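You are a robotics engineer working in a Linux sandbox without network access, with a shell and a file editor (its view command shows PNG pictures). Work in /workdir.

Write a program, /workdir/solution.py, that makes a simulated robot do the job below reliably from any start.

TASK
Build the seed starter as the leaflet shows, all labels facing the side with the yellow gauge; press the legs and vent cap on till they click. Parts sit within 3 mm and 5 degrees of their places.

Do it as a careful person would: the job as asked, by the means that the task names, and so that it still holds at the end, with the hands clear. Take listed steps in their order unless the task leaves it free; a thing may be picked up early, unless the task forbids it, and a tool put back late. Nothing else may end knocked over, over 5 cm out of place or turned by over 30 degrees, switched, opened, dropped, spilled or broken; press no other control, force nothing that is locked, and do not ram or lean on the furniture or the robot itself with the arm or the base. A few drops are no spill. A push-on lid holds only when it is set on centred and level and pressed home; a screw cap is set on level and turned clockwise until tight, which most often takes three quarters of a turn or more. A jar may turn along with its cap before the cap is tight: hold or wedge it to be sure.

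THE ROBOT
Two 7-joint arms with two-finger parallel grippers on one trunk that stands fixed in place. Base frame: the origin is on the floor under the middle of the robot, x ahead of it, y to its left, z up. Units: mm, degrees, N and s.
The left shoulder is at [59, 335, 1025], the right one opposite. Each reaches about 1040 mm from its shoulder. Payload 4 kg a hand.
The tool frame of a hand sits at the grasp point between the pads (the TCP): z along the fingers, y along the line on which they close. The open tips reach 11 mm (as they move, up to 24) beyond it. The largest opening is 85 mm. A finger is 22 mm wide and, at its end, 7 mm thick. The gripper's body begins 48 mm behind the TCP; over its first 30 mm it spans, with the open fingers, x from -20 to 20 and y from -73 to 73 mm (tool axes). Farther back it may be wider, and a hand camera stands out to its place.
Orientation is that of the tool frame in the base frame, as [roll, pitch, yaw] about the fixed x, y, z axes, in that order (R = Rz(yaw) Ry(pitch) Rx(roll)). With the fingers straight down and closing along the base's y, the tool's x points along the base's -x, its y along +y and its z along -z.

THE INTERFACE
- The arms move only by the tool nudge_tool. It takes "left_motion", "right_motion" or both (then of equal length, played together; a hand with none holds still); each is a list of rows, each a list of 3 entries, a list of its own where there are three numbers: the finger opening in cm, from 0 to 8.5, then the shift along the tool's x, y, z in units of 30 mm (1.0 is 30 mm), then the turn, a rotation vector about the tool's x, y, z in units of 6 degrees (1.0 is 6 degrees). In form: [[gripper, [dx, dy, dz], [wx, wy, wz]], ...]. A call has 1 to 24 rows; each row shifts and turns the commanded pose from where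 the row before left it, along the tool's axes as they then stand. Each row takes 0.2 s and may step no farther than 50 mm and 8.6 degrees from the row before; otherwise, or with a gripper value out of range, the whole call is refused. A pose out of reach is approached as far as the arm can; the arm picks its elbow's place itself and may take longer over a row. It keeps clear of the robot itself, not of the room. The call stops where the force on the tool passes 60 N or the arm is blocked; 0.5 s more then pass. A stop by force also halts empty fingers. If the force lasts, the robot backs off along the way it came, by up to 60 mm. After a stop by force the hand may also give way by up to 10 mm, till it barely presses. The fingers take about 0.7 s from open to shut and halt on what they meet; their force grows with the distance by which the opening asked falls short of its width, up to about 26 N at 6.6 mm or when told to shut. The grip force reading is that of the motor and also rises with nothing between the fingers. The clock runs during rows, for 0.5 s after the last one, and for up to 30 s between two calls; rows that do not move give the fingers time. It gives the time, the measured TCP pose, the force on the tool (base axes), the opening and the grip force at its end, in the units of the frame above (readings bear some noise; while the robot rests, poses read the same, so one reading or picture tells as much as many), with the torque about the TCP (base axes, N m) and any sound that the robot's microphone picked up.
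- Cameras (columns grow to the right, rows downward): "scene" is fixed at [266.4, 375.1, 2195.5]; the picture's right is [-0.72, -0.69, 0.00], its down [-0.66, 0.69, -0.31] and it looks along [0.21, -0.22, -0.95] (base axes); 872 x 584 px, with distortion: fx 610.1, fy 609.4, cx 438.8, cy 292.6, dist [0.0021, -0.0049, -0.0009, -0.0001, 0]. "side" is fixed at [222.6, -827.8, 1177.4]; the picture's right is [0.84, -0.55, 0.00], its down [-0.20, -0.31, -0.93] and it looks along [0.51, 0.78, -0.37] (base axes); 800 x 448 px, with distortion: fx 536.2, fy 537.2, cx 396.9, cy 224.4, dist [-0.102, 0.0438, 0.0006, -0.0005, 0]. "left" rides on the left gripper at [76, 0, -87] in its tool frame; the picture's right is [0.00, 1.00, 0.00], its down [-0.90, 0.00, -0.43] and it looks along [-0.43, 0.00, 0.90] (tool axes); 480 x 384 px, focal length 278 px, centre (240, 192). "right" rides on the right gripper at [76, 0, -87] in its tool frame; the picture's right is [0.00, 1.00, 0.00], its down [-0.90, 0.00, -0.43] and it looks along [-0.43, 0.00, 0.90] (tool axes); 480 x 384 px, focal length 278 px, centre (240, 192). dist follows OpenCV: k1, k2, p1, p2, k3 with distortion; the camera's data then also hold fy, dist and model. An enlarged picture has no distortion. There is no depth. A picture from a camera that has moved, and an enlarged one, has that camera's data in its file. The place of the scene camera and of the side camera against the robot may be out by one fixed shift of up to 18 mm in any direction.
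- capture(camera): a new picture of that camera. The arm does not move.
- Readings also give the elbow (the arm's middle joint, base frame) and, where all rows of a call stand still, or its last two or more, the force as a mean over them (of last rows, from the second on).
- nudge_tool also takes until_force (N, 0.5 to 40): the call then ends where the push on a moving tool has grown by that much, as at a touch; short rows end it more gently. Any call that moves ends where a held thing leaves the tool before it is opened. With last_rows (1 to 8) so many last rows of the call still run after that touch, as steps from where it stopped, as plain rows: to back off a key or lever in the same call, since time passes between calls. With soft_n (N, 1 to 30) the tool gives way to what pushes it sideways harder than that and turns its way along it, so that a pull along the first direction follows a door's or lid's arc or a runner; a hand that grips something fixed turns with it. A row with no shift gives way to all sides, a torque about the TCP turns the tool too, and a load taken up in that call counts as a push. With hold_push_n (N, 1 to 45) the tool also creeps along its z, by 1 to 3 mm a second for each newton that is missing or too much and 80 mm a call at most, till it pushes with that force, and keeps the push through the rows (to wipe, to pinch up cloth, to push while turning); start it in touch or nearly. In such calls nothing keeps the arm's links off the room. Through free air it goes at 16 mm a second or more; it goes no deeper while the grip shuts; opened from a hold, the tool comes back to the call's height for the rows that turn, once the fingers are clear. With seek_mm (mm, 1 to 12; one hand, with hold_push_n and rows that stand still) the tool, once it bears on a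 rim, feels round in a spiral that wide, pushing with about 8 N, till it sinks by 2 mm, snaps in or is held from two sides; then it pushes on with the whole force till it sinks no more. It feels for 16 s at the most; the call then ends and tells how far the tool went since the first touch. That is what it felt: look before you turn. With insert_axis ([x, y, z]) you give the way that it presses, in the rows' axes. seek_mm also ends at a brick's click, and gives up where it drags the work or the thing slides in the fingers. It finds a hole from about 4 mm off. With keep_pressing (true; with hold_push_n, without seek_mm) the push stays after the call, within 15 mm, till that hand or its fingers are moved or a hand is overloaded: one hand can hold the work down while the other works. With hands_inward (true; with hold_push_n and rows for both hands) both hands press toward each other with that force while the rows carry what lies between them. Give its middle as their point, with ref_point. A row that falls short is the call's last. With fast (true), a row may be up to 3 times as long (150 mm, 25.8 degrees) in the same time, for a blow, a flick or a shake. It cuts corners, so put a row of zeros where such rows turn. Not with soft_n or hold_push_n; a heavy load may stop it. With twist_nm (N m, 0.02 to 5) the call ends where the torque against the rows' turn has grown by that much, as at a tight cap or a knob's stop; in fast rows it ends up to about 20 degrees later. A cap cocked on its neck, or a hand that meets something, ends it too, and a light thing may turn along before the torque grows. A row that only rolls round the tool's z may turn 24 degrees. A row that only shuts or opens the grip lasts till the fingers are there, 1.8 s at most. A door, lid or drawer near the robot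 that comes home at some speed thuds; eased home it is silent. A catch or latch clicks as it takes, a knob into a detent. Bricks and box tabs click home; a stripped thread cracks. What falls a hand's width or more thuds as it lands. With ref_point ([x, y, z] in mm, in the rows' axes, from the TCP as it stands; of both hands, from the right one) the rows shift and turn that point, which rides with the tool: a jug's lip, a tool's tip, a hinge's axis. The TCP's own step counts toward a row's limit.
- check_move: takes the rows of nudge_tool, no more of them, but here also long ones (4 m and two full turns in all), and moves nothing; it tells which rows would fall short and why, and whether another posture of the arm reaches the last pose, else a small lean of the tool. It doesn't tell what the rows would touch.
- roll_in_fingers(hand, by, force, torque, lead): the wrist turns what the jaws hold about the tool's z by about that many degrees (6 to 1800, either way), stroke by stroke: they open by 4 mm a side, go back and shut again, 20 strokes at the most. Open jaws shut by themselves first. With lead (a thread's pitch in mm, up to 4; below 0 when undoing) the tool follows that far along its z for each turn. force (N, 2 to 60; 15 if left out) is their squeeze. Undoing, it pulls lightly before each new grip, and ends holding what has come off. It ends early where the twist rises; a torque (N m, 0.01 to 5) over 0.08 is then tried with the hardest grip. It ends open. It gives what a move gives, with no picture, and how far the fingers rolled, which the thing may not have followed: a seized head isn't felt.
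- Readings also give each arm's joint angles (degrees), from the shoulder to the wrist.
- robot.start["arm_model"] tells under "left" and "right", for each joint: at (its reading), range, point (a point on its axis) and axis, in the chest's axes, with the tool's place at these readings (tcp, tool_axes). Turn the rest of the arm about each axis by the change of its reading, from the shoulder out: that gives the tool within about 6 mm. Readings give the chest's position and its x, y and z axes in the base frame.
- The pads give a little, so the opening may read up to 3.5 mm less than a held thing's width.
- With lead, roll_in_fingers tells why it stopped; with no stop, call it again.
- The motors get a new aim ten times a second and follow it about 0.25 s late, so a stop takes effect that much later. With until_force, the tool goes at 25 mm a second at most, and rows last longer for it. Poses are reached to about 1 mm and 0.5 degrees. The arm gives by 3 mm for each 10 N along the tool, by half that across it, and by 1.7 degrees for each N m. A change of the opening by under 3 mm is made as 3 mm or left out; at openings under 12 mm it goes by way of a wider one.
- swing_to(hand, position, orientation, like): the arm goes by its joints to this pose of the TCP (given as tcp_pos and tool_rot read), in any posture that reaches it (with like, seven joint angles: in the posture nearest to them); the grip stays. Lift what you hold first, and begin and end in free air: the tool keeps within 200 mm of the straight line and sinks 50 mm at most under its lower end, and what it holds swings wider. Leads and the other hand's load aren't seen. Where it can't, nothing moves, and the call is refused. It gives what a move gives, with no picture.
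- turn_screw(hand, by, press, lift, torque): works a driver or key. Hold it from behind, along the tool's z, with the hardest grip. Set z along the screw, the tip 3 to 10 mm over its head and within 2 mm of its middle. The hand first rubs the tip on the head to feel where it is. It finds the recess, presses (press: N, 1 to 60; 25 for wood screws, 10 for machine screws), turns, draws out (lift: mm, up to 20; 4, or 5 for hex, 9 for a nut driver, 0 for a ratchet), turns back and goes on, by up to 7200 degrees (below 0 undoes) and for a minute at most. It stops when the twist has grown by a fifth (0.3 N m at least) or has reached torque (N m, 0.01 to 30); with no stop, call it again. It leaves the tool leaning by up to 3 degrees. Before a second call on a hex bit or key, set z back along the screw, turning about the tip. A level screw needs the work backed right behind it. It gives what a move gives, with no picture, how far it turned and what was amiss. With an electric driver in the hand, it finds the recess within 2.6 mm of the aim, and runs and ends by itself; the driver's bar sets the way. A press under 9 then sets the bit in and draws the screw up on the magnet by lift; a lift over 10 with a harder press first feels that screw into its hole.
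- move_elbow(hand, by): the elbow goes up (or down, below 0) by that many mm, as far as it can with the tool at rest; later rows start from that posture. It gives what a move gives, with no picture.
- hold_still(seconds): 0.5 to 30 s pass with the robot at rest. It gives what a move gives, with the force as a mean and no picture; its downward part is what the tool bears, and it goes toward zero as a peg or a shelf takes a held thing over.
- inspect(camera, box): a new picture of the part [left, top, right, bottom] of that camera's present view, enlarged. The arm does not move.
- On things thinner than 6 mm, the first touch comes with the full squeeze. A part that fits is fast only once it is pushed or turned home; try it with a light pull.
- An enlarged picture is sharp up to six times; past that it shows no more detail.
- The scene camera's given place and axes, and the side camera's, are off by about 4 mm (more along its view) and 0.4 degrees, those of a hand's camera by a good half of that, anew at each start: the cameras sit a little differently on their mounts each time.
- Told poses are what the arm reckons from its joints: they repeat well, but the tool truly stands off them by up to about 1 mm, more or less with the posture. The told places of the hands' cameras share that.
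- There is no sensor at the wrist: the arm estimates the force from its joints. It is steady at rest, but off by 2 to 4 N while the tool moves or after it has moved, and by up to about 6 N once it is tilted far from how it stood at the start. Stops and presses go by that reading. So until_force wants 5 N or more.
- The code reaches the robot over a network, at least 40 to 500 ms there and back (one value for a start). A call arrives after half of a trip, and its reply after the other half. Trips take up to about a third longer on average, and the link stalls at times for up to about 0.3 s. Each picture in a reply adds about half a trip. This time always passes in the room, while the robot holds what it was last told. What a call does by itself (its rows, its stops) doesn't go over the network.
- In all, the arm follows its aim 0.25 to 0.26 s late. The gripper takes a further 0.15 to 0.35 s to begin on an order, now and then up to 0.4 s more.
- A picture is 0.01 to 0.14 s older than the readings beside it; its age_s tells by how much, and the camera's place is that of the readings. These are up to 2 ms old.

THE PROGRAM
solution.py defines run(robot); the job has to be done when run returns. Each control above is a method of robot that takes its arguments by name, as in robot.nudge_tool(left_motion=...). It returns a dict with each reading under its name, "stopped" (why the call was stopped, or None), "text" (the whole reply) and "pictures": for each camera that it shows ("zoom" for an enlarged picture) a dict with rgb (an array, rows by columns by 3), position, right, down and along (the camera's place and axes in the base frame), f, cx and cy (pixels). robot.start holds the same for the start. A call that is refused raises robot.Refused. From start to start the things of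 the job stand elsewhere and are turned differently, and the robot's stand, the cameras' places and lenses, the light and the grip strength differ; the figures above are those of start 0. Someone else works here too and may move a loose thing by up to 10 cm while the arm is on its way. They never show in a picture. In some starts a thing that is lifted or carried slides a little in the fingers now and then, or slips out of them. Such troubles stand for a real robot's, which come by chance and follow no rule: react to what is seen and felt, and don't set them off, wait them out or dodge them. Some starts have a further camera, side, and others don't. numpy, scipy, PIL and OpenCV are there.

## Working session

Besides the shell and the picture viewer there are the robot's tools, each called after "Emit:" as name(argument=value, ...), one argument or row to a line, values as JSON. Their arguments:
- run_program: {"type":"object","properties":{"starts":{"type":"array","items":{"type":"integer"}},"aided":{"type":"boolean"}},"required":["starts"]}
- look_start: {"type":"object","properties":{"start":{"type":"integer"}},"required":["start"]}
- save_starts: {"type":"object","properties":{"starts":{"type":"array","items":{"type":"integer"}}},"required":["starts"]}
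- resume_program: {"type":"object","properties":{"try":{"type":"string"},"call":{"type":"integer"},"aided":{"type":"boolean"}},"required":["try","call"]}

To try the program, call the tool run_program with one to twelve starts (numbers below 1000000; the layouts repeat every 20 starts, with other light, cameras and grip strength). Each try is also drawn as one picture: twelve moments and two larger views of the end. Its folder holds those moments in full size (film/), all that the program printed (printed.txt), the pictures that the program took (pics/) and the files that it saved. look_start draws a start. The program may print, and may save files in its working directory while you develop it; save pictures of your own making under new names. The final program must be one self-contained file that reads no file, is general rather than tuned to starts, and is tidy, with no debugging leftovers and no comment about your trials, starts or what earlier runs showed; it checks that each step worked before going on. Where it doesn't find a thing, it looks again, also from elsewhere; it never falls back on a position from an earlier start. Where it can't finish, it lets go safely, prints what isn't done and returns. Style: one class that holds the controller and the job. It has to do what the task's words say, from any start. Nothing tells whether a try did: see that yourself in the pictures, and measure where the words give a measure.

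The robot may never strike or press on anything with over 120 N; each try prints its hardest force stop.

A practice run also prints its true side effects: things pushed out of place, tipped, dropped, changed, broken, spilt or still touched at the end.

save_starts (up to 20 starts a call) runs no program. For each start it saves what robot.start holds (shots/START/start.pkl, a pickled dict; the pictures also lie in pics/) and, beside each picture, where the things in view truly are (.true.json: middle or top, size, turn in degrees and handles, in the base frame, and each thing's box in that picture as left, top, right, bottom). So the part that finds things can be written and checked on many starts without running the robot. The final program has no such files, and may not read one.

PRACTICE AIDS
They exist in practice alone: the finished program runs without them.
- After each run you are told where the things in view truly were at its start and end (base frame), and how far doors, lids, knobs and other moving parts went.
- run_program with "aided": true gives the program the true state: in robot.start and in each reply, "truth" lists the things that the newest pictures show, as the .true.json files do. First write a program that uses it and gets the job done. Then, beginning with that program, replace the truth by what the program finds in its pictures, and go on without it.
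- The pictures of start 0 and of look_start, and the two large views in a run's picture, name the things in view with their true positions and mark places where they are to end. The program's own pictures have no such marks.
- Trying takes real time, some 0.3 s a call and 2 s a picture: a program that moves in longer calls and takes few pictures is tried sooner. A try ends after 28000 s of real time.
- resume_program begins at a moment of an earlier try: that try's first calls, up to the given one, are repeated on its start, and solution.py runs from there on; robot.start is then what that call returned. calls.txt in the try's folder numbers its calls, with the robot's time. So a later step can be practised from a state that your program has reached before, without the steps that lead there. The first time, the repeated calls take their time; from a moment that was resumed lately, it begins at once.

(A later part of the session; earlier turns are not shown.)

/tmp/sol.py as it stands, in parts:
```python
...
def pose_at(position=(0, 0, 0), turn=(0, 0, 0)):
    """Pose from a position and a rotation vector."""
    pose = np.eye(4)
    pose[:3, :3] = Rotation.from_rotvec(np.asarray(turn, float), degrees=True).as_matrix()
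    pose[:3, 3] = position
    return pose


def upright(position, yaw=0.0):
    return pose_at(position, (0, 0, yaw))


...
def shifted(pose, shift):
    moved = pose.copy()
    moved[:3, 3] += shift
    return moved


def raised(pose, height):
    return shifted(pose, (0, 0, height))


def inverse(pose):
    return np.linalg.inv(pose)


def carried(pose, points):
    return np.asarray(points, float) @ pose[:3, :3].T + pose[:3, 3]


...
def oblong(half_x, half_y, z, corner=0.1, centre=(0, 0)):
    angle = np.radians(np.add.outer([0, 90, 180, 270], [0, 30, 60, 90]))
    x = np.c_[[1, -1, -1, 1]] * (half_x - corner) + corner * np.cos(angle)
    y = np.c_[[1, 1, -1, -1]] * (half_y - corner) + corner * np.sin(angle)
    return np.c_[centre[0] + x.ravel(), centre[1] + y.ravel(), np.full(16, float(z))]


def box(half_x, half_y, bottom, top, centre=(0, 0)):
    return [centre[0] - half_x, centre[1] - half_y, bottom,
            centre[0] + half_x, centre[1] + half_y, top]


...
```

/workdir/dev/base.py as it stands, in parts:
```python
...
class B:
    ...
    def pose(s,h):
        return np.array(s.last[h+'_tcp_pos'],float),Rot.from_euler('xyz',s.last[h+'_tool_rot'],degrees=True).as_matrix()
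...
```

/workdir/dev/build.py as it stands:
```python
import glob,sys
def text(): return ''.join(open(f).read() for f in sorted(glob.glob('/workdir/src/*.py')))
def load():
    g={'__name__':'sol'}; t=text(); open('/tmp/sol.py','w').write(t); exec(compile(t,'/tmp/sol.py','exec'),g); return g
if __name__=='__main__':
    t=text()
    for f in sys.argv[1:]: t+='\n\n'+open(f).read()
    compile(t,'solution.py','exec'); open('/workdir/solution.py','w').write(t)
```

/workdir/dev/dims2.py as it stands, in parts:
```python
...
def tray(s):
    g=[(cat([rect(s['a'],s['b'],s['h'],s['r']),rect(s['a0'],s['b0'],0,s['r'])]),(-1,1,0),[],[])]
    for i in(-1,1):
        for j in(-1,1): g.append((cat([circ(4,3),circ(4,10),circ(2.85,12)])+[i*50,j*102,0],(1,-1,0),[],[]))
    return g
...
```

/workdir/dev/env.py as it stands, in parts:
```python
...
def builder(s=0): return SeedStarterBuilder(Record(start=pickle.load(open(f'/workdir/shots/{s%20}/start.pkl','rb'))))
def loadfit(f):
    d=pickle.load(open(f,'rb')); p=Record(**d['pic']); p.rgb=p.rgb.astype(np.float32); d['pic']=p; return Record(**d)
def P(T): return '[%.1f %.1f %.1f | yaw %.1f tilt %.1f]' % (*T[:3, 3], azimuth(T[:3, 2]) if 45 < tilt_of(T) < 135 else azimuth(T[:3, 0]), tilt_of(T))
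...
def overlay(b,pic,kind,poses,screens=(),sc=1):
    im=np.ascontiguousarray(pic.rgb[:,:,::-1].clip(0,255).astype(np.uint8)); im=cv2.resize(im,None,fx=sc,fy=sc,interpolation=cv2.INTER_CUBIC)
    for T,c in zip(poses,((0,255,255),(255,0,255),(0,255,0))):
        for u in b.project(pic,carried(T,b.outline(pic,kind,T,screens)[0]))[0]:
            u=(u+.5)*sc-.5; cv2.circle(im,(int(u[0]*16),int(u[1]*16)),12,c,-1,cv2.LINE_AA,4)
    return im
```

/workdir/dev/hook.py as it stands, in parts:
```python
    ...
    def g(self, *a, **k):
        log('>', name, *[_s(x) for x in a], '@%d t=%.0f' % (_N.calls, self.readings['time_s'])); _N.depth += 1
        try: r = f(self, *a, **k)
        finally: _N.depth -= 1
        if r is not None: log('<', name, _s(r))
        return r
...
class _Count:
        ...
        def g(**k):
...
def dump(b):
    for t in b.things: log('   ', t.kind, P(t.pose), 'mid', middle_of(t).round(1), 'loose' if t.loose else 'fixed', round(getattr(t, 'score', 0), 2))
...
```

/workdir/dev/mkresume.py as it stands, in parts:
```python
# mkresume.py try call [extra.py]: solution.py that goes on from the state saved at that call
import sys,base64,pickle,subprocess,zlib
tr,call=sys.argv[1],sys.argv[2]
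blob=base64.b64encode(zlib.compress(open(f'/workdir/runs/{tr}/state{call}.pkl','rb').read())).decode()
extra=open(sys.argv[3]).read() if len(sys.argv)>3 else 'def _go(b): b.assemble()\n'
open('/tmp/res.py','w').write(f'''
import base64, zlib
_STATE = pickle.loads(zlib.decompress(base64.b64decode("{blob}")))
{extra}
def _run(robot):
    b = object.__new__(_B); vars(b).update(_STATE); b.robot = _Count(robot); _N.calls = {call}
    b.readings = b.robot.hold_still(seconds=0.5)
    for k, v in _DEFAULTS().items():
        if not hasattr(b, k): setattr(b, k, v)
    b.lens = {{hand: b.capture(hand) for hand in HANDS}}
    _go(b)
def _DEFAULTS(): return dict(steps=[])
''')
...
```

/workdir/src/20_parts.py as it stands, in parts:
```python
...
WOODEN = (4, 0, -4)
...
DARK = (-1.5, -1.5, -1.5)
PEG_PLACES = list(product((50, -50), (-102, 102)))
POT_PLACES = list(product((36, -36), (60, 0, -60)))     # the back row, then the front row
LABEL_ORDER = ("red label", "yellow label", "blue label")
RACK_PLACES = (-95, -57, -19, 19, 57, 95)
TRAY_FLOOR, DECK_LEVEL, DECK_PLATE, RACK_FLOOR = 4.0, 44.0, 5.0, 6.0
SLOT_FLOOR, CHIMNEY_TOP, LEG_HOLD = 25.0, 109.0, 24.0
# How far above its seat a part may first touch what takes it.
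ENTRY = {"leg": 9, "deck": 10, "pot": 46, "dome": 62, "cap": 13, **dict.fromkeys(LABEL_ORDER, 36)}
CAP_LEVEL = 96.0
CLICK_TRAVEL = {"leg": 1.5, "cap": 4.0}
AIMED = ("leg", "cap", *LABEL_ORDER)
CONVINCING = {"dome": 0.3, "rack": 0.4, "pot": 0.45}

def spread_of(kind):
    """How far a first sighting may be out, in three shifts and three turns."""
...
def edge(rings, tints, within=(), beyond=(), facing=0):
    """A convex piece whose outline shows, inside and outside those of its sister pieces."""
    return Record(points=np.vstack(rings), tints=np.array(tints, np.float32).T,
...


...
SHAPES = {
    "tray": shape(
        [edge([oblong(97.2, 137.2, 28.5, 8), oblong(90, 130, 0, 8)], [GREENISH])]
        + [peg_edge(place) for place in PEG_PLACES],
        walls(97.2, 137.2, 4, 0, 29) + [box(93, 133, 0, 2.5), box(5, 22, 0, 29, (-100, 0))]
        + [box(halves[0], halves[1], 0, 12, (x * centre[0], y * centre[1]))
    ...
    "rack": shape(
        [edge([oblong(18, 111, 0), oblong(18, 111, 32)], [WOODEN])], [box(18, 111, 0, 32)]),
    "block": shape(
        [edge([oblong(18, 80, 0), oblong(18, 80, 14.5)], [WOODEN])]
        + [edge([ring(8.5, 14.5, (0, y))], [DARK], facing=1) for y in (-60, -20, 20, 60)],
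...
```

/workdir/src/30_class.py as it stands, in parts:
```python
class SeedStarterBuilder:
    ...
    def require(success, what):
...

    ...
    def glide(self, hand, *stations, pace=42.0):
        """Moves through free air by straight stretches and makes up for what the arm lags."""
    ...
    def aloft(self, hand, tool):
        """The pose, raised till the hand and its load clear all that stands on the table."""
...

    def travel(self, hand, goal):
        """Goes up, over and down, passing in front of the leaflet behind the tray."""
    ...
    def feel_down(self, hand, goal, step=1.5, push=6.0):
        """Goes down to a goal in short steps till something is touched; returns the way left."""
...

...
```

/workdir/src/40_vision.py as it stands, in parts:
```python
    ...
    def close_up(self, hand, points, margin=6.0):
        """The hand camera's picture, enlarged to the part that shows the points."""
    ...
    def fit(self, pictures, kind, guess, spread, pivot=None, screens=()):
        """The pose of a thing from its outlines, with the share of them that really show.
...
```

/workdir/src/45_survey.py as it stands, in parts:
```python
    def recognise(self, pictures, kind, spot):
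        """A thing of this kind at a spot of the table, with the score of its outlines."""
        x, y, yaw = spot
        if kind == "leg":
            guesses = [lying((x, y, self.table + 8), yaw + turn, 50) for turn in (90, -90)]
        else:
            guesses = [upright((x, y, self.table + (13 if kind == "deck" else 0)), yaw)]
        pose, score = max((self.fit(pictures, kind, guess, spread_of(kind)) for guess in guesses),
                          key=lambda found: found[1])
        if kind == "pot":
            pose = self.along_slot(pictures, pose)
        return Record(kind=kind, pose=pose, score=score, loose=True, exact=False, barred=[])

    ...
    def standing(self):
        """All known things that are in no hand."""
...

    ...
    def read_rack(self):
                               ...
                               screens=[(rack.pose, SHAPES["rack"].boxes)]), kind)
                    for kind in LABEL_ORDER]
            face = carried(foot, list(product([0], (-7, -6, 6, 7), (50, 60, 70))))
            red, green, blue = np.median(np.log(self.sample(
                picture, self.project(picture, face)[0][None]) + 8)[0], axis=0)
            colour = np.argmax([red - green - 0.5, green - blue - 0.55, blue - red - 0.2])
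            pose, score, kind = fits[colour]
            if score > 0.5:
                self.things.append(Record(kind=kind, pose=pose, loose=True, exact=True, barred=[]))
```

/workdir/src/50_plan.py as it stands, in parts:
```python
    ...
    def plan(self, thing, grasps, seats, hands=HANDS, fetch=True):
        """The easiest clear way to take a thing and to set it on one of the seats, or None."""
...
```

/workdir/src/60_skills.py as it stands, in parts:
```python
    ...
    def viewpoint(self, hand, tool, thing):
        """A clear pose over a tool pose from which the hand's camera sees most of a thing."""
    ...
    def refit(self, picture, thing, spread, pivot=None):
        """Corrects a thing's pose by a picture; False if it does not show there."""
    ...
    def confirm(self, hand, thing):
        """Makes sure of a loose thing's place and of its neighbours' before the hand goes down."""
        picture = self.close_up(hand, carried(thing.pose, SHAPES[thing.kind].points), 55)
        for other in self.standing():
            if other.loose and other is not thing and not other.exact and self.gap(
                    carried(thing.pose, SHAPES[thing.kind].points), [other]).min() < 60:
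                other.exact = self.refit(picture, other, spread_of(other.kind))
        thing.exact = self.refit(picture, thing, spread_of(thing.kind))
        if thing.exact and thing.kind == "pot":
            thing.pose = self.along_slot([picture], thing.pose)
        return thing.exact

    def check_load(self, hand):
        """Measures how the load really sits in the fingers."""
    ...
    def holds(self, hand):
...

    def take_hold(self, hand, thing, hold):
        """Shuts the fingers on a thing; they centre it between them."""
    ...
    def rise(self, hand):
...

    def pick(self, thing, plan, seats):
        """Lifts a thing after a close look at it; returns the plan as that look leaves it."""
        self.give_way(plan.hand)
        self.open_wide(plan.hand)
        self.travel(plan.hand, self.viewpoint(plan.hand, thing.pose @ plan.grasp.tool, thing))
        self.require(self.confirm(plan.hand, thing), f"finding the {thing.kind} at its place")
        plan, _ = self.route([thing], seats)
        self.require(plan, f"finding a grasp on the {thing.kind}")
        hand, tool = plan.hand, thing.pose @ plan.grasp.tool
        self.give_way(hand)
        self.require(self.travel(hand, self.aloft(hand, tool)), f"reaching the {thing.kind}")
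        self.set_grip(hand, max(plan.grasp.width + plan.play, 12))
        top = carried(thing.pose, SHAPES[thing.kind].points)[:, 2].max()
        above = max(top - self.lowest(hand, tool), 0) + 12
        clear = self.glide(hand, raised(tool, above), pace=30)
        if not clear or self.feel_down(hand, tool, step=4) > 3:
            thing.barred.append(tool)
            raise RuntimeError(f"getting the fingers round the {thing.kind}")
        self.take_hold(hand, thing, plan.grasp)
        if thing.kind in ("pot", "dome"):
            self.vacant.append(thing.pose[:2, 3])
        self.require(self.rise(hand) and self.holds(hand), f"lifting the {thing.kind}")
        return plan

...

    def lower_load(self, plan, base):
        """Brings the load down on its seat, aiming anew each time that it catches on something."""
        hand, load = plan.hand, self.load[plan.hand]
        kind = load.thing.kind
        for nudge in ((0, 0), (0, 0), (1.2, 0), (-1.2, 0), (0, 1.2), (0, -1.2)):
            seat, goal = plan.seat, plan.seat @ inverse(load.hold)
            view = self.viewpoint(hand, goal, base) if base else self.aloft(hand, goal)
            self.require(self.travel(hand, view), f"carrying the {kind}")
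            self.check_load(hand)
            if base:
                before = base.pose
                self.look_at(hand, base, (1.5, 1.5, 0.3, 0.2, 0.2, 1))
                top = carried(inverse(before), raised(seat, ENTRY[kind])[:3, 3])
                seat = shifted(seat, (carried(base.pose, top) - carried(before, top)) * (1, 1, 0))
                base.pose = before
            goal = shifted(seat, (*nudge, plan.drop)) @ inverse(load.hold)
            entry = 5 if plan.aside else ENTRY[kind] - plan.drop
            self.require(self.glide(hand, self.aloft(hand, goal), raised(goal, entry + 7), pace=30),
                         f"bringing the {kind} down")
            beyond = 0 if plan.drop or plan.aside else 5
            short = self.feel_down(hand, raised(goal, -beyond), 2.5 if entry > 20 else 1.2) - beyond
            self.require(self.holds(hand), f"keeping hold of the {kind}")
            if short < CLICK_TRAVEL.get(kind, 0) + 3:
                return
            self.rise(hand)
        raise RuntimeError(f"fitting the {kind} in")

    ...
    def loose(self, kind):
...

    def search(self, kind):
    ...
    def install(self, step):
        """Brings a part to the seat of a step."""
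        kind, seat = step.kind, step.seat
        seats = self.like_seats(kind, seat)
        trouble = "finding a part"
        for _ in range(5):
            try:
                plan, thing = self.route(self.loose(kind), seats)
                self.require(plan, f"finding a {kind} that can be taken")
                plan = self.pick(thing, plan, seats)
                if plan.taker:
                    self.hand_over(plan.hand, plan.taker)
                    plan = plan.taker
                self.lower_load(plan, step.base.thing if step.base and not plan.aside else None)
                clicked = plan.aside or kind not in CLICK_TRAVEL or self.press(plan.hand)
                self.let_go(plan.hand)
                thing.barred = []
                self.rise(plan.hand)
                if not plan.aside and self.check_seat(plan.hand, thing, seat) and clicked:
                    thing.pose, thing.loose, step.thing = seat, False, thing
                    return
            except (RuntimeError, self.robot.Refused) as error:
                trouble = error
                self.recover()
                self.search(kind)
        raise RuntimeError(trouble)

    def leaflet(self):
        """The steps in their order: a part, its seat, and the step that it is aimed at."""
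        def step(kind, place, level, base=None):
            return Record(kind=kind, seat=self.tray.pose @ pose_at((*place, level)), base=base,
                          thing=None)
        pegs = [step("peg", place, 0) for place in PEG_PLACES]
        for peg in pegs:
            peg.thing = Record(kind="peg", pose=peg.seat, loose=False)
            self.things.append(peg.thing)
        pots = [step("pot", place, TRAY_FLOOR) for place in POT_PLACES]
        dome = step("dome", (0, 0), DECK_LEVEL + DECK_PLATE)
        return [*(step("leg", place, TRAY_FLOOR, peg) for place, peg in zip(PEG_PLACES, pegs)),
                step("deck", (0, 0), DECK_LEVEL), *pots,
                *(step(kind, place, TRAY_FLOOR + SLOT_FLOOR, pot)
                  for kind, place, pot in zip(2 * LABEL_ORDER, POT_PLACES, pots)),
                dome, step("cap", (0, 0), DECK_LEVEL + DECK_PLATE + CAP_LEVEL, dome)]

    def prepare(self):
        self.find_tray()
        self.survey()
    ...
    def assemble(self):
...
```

View /tmp/m.jpg

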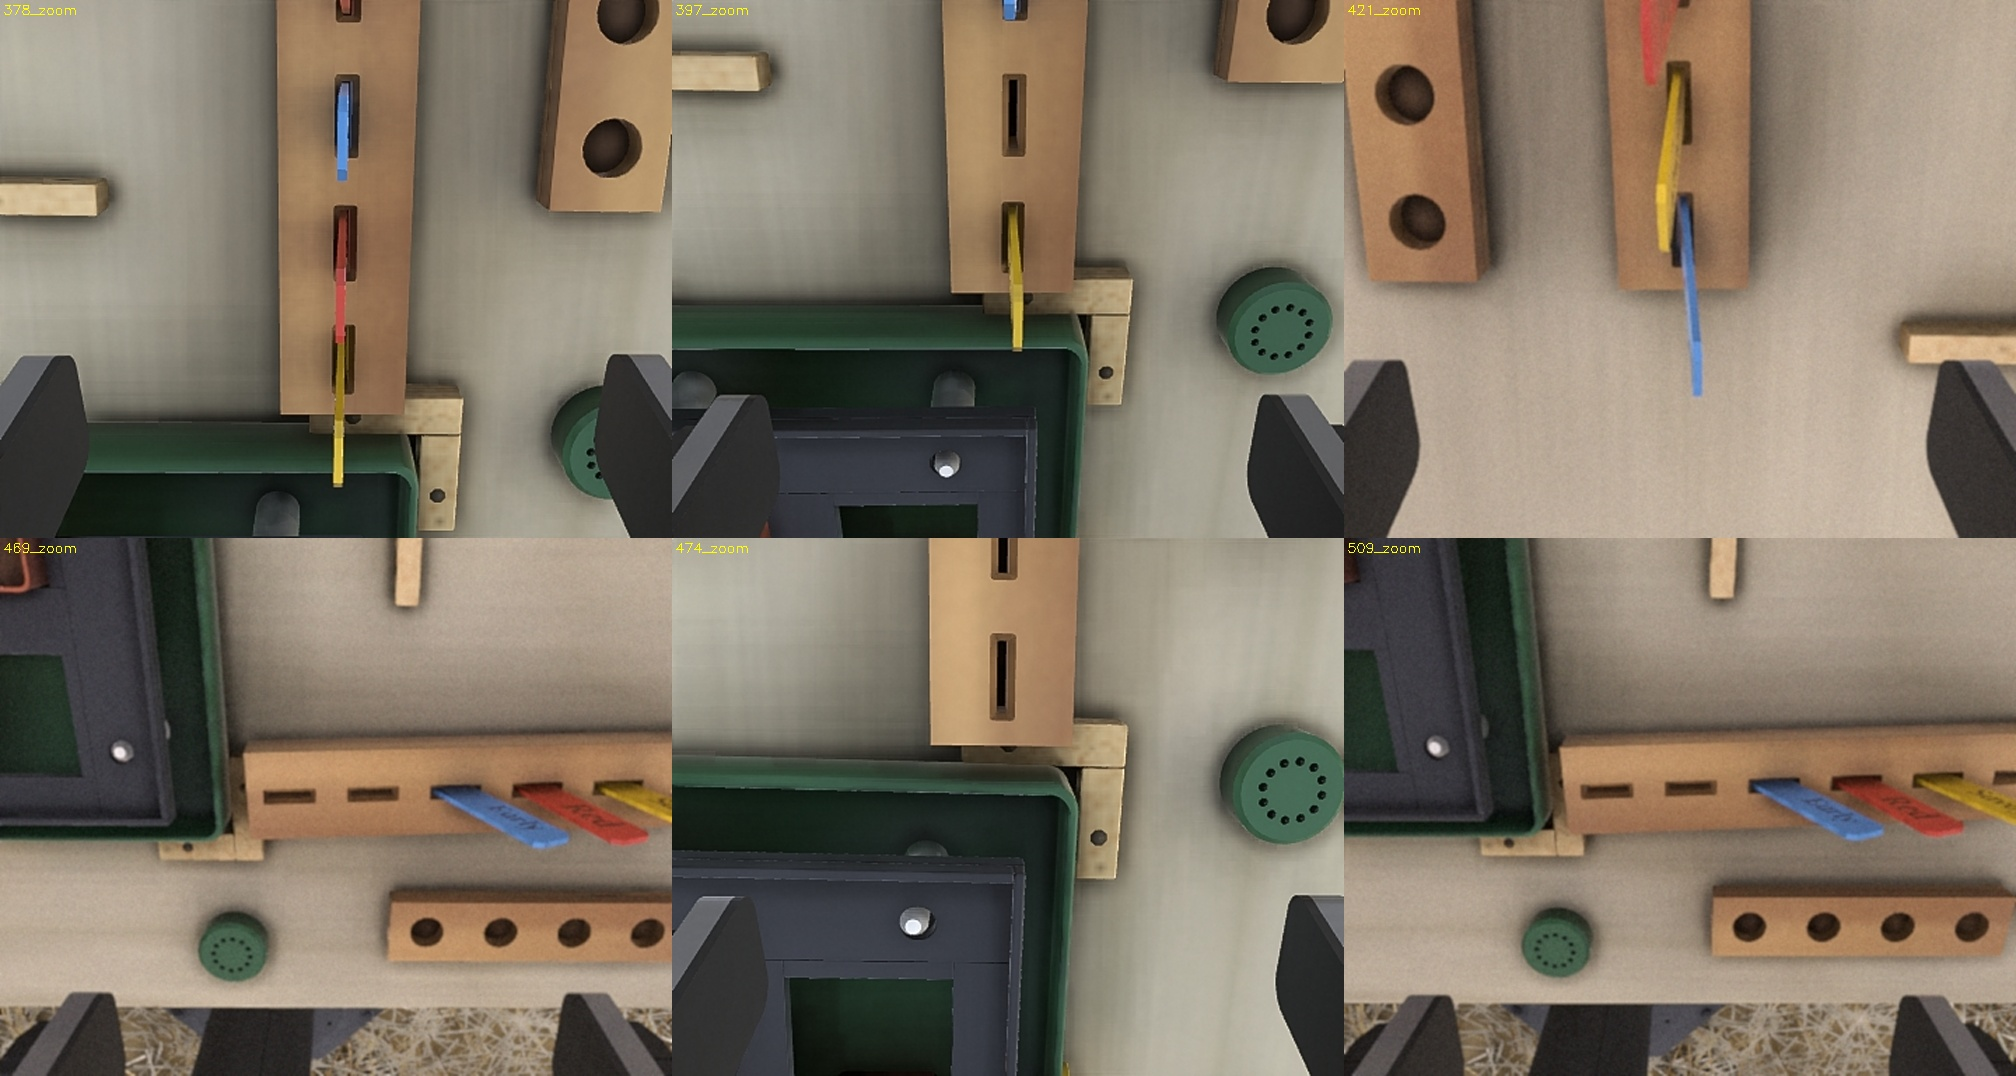

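```bash
cd /workdir; cat > dev/sub.py <<'E'
def sub(f,a,b,n=1):
    f='/workdir/'+f; t=open(f).read(); assert t.count(a)>=1,(f,a); open(f,'w').write(t.replace(a,b) if n==0 else t.replace(a,b,n))
def swap(f,name,new):
    """replace a method or function by name"""
    import re
    f='/workdir/'+f; t=open(f).read()
    m=re.search(r'^( *)(@staticmethod\n *)?def %s\(.*?(?=^\1(def |@|# ---)|^(?=\S)(?<=\n\n)|\Z)'%name,t,re.S|re.M); assert m,name
    tail=re.search(r'\n*\Z',m.group(0)).group(0)
    open(f,'w').write(t[:m.start()]+(new.strip('\n')+tail if new.strip() else '')+t[m.end():])
E
python - <<'E'
exec(open('/workdir/dev/sub.py').read())
f='src/20_parts.py'
sub(f,"""        [edge([oblong(18, 111, 0), oblong(18, 111, 32)], [WOODEN])], [box(18, 111, 0, 32)]),""",
"""        [edge([oblong(18, 111, 0), oblong(18, 111, 32)], [WOODEN])]
        + [edge([oblong(3.3, 11.5, 32, centre=(0, y))], [DARK], facing=1) for y in RACK_PLACES],
        [box(18, 111, 0, 32)]),""")
sub(f,"SLOT_FLOOR, CHIMNEY_TOP, LEG_HOLD = 25.0,","SLOT_FLOOR, CHIMNEY_TOP, LEG_HOLD = 28.0,")
sub(f,"**dict.fromkeys(LABEL_ORDER, 36)}","**dict.fromkeys(LABEL_ORDER, 33)}\n# How far short of its seat a part may come to rest and still be in.\nSLACK = {\"leg\": 4.5, \"deck\": 4, \"pot\": 8, \"dome\": 4, \"cap\": 7, **dict.fromkeys(LABEL_ORDER, 16)}")
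f='src/60_skills.py'
sub(f,"if short < CLICK_TRAVEL.get(kind, 0) + 3:","if short < SLACK[kind]:")
sub(f,"""        for other in self.standing():
            if other.loose and other is not thing and not other.exact""","""        if thing.slot:
            rack = self.loose("rack")[0]
            found = self.refit(picture, rack, (2, 3, 0.5, 0.4, 0.2, 1))
            self.fill_rack(rack)
            return found and self.fit([picture], thing.kind, thing.pose, spread_of(thing.kind),
                                      screens=self.screens(thing))[1] > 0.4
        for other in self.standing():
            if other.loose and other is not thing and not other.exact""")
sub(f,"        self.take_hold(hand, thing, plan.grasp)\n","        self.take_hold(hand, thing, plan.grasp)\n        thing.slot = None\n")
f='src/45_survey.py'
sub(f,"loose=True, exact=False, barred=[])","loose=True, exact=False, barred=[],\n                      slot=None)")
sub(f,"""                self.things.append(Record(kind=kind, pose=pose, loose=True, exact=True, barred=[]))
""","""                self.things.append(Record(kind=kind, pose=foot, loose=True, exact=True, barred=[],
                                          slot=place))

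    def fill_rack(self, rack):
        \"\"\"Labels in the rack go by their slots, since they lean till they are gripped.\"\"\"
        for label in self.things:
            if label.loose and label.slot:
                label.pose = rack.pose @ pose_at((0, label.slot, RACK_FLOOR))
""")
E
cat > /tmp/t.py <<'E'
exec(open('/workdir/dev/env.py').read())
b=builder(6); ims=[]
for f,y in (('013_start6/f001',-198),('013_start6/f006',-198),('012_start6/f021',None),('012_start6/f058',None)):
    d=loadfit(f'runs/{f}.pkl'); g=d.guess.copy()
    if y: g[1,3]=y; g[2,3]=740
    else: g=d.pose.copy(); g[2,3]=740
    p,s=b.fit([d.pic],'rack',g,(2,3,.5,.4,.2,1),None,d.screens); print(f,s,P(p))
    ims.append(overlay(b,d.pic,'rack',[p],d.screens,2))
cv2.imwrite('/tmp/m.jpg',np.vstack([np.hstack(ims[:2]),np.hstack(ims[2:])]))
E
python /tmp/t.py
```

```text
013_start6/f001 0.514018691588785 [543.4 -198.0 739.9 | yaw 0.5 tilt 0.2]
013_start6/f006 0.6282722513089005 [544.3 -198.4 740.1 | yaw 0.3 tilt 0.1]
012_start6/f021 0.47477064220183485 [546.1 -198.2 739.5 | yaw 0.5 tilt 0.2]
012_start6/f058 0.8148148148148148 [546.3 -198.2 739.9 | yaw 0.5 tilt 0.1]
```

View /tmp/m.jpg

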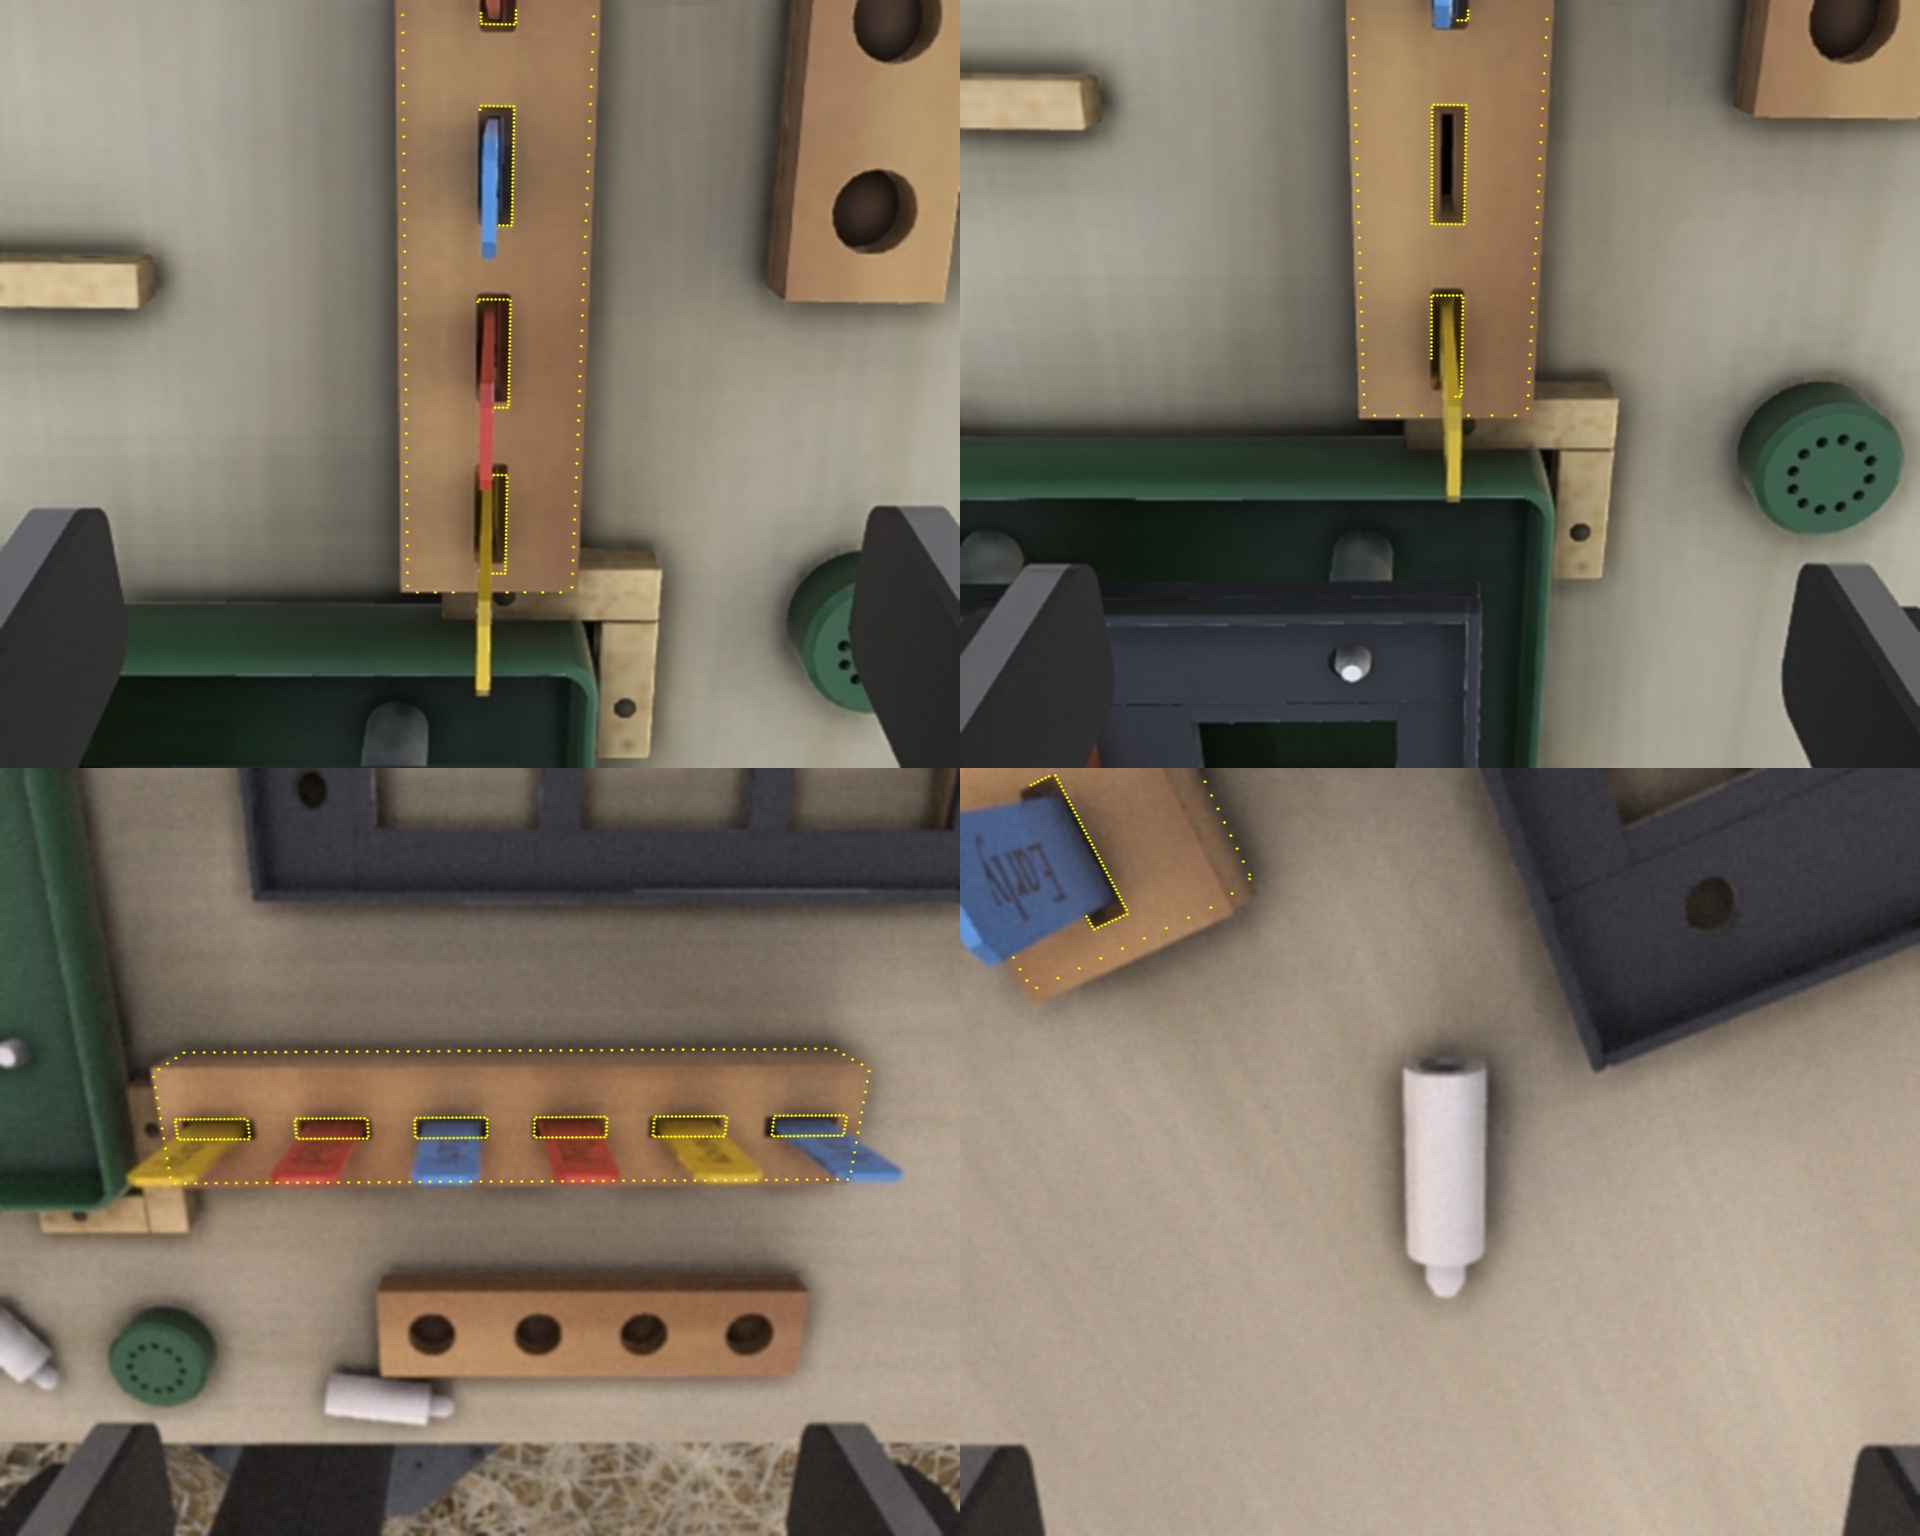

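```bash
cd /workdir; cat > /tmp/t.py <<'E'
exec(open('/workdir/dev/env.py').read())
b=builder(6); D=[]
for f,y in (('013_start6/f001',-198),('013_start6/f006',-198),('012_start6/f021',None),('012_start6/f058',None)):
    d=loadfit(f'runs/{f}.pkl'); g=d.guess.copy()
    if y: g[1,3]=y; g[2,3]=740
    else: g=d.pose.copy(); g[2,3]=740
    D.append((d,g))
for hx,hy,z,sx,sy in [(18,111,32,3.3,11.5),(19,113,32,3.3,11.5),(18.5,112,32,3.5,12),(19,113,30,3.5,12),(18,113,34,3.4,11.8),(18,112,36,3.4,11.8),(18,113,32,3.5,12),(19,114,32,3.5,12)]:
    SHAPES['rack'].edges=[edge([oblong(hx,hy,0),oblong(hx,hy,z)],[WOODEN])]+[edge([oblong(sx,sy,z,centre=(0,y))],[DARK],facing=1) for y in RACK_PLACES]
    out=[]
    for d,g in D:
        p,s=b.fit([d.pic],'rack',g,(2,3,.5,.4,.2,1),None,d.screens); out.append('%.2f %s'%(s,p[:3,3].round(1)))
    print(hx,hy,z,sx,sy,*out)
E
python /tmp/t.py
```

```text
18 111 32 3.3 11.5 0.51 [ 543.4 -198.   739.9] 0.63 [ 544.3 -198.4  740.1] 0.47 [ 546.1 -198.2  739.5] 0.81 [ 546.3 -198.2  739.9]
19 113 32 3.3 11.5 0.83 [ 543.4 -198.   740.4] 0.89 [ 544.3 -198.4  740.4] 0.54 [ 546.2 -198.5  739.5] 0.89 [ 546.5 -198.4  740. ]
18.5 112 32 3.5 12 0.51 [ 543.5 -198.4  739.6] 0.63 [ 544.3 -198.9  740. ] 0.52 [ 545.9 -197.9  739.5] 0.60 [ 546.1 -198.9  739.9]
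19 113 30 3.5 12 0.79 [ 543.5 -198.3  739.9] 0.90 [ 544.2 -197.9  739.8] 0.60 [ 545.4 -198.   739.1] 0.79 [ 545.6 -198.7  740. ]
18 113 34 3.4 11.8 0.47 [ 543.6 -198.5  740. ] 0.59 [ 544.3 -199.2  739.8] 0.44 [ 546.6 -198.1  739.7] 0.72 [ 546.7 -198.5  739.8]
18 112 36 3.4 11.8 0.49 [ 543.6 -198.3  740. ] 0.59 [ 544.3 -199.7  739.8] 0.41 [ 547.3 -198.1  739.8] 0.68 [ 547.1 -199.1  740. ]
18 113 32 3.5 12 0.50 [ 543.5 -198.7  739.7] 0.63 [ 544.3 -199.   739.7] 0.51 [ 546.  -198.1  739.5] 0.79 [ 546.1 -198.6  739.8]
19 114 32 3.5 12 0.82 [ 543.6 -197.3  740.4] 0.86 [ 544.3 -199.   740.2] 0.52 [ 546.1 -198.1  739.5] 0.84 [ 546.1 -197.7  739.9]
```

```bash
cd /workdir; python - <<'E'
exec(open('/workdir/dev/sub.py').read())
f='src/20_parts.py'
sub(f,"[edge([oblong(18, 111, 0), oblong(18, 111, 32)], [WOODEN])]","[edge([oblong(19, 113, 0), oblong(19, 113, 31.5)], [WOODEN])]")
sub(f,"oblong(3.3, 11.5, 32, centre=(0, y))","oblong(3.4, 11.7, 31.5, centre=(0, y))")
sub(f,"[box(18, 111, 0, 32)]),","[box(19, 113, 0, 30)]),")
sub(f,'AIMED = ("leg", "cap", *LABEL_ORDER)\n','')
swap('src/60_skills.py','lower_load','''
    def sight_seat(self, hand, seat, bases):
        """A seat, shifted by as much as this hand's camera sees what it stands on shifted."""
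        points = np.vstack([carried(base.pose, SHAPES[base.kind].points) for base in bases])
        picture = self.close_up(hand, points, 7)
        shifts = []
        for base in bases:
            before = base.pose
            if self.refit(picture, base, (1.5, 1.5, 0.3, 0.2, 0.2, 0.5)):
                entry = carried(before, (0, 0, SHAPES[base.kind].height))
                entry[:2] = seat[:2, 3] if len(bases) == 1 else entry[:2]
                shifts.append(carried(base.pose @ inverse(before), entry) - entry)
            base.pose = before
        return shifted(seat, np.mean(shifts, 0) * (1, 1, 0)) if shifts else seat

    def lower_load(self, plan, bases):
        """Brings the load down on its seat, aiming anew each time that it catches on something."""
        hand, load = plan.hand, self.load[plan.hand]
        kind = load.thing.kind
        for nudge in ((0, 0), (0, 0), (1.5, 0), (-1.5, 0), (0, 1.5), (0, -1.5)):
            goal = plan.seat @ inverse(load.hold)
            view = self.viewpoint(hand, goal, bases[0]) if len(bases) == 1 else self.aloft(hand, goal)
            self.require(self.travel(hand, view), f"carrying the {kind}")
            self.check_load(hand)
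            seat = self.sight_seat(hand, plan.seat, bases) if bases else plan.seat
            goal = shifted(seat, (*nudge, plan.drop)) @ inverse(load.hold)
            entry = 5 if plan.aside else ENTRY[kind] - plan.drop
            self.require(self.glide(hand, self.aloft(hand, goal), raised(goal, entry + 7), pace=30),
                         f"bringing the {kind} down")
            beyond = 0 if plan.drop or plan.aside else 5
            short = self.feel_down(hand, raised(goal, -beyond), 2.5 if entry > 20 else 1.2) - beyond
            self.require(self.holds(hand), f"keeping hold of the {kind}")
            if short < SLACK[kind]:
                return short
            self.rise(hand)
        raise RuntimeError(f"fitting the {kind} in")
''')
swap('src/60_skills.py','leaflet','''
    def leaflet(self):
        """The steps in their order, each with its part, its seat and the steps under it."""
        def step(kind, place, level, bases=()):
            return Record(kind=kind, seat=self.tray.pose @ pose_at((*place, level)), bases=bases,
                          thing=None)
        pegs = [step("peg", place, 0) for place in PEG_PLACES]
        for peg in pegs:
            peg.thing = Record(kind="peg", pose=peg.seat, loose=False)
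            self.things.append(peg.thing)
        legs = [step("leg", place, TRAY_FLOOR, [peg]) for place, peg in zip(PEG_PLACES, pegs)]
        deck = step("deck", (0, 0), DECK_LEVEL, legs)
        pots = [step("pot", place, TRAY_FLOOR, [deck]) for place in POT_PLACES]
        labels = [step(kind, place, TRAY_FLOOR + SLOT_FLOOR, [pot])
                  for kind, place, pot in zip(2 * LABEL_ORDER, POT_PLACES, pots)]
        dome = step("dome", (0, 0), DECK_LEVEL + DECK_PLATE, [deck])
        cap = step("cap", (0, 0), DECK_LEVEL + DECK_PLATE + CAP_LEVEL, [dome])
        return [*legs, deck, *pots, *labels, dome, cap]
''')
sub('src/60_skills.py',"self.lower_load(plan, step.base.thing if step.base and not plan.aside else None)","self.lower_load(plan, [] if plan.aside else [base.thing for base in step.bases])")
E
cat > /tmp/x.py <<'E'
def _go(b):
    b.table += 1; b.tray.pose[2,3] += 1
    old=[t for t in b.things if not t.loose and t.kind not in ('tray','peg')]
    b.things=[t for t in b.things if t.kind!='peg']
    b.steps=b.leaflet()
    for s in b.steps:
        for t in old:
            if t.kind==s.kind and np.linalg.norm((t.pose-s.seat)[:3,3])<6: s.thing=t; t.pose=s.seat
    b.steps=[s for i,s in enumerate(b.steps) if i not in (10,16)]
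    for t in b.things:
        t.slot=None
        if t.kind=='rack': t.pose=upright((545,-198,740),0.4)
        if 'label' in t.kind: t.slot=min(RACK_PLACES,key=lambda p:abs(t.pose[1,3]+198-p))
    dump(b)
    b.assemble()
E
python dev/mkresume.py 012_start6 328 /tmp/x.py
```

```text
(no output)
```

Emit:
resume_program(
  try="012_start6",
  call=328,
)

```text
start 6: the program ran to its end; ended at 1080 s after 316 calls; force stops 0; side effects: none; picture: runs/014_start6/film.png
truly, at the start (base frame, mm): pot deck middle [692.0, -242.0, 760.0], turned -90.0 degrees; sown pot middle [482.0, 594.0, 770.0], turned 158.0 degrees; sown pot middle [449.0, 463.0, 770.0], turned 79.0 degrees; sown pot middle [437.0, 282.0, 770.0], turned -25.0 degrees; sown pot middle [523.0, 316.0, 770.0], turned -46.0 degrees; sown pot middle [558.0, 470.0, 770.0], turned 107.0 degrees; sown pot middle [451.0, 184.0, 770.0], turned 145.0 degrees; red pot label middle [546.0, -217.0, 786.0], turned -90.0 degrees; yellow pot label middle [546.0, -103.0, 786.0], turned -90.0 degrees; blue pot label middle [546.0, -179.0, 786.0], turned -90.0 degrees; red pot label middle [546.0, -141.0, 786.0], turned -90.0 degrees; yellow pot label middle [546.0, -255.0, 786.0], turned -90.0 degrees; blue pot label middle [547.0, -293.0, 786.0], turned -90.0 degrees; humidity dome middle [762.0, 440.0, 794.0], turned -59.0 degrees; deck leg middle [684.0, -442.0, 748.0], turned 122.0 degrees; deck leg middle [427.0, -152.0, 748.0], turned -98.0 degrees
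truly, at the end (base frame, mm): pot deck middle [616.0, 68.0, 791.0], turned -90.0 degrees; sown pot middle [581.0, 129.0, 774.0], turned 90.0 degrees; sown pot middle [419.0, 430.0, 762.0], turned 57.0 degrees; sown pot middle [652.0, 68.0, 774.0], turned -90.0 degrees; sown pot middle [581.0, 69.0, 774.0], turned -90.0 degrees; sown pot middle [652.0, 128.0, 774.0], turned 90.0 degrees; sown pot middle [651.0, 8.0, 774.0], turned 90.0 degrees; red pot label middle [581.0, 130.0, 812.0], turned -90.0 degrees; yellow pot label middle [652.0, 67.0, 812.0], turned -91.0 degrees; blue pot label middle [544.0, -179.0, 786.0], turned -89.0 degrees; red pot label middle [652.0, 127.0, 812.0], turned -90.0 degrees; yellow pot label middle [581.0, 69.0, 812.0], turned -89.0 degrees; blue pot label middle [652.0, 9.0, 812.0], turned -90.0 degrees; humidity dome middle [614.0, 72.0, 851.0], turned -88.0 degrees; deck leg middle [666.0, -34.0, 769.0], turned -1.0 degrees; deck leg middle [566.0, -33.0, 769.0], turned 31.0 degrees
~~~^^^^^^
  File "solution.py", line 1541, in _inst2
    return _inst(self, *a)
  File "solution.py", line 1493, in g
    try: r = f(self, *a, **k)
             ~^^^^^^^^^^^^^^^
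  File "solution.py", line 1430, in install
    raise RuntimeError(trouble)
RuntimeError: finding a cap that can be taken
```

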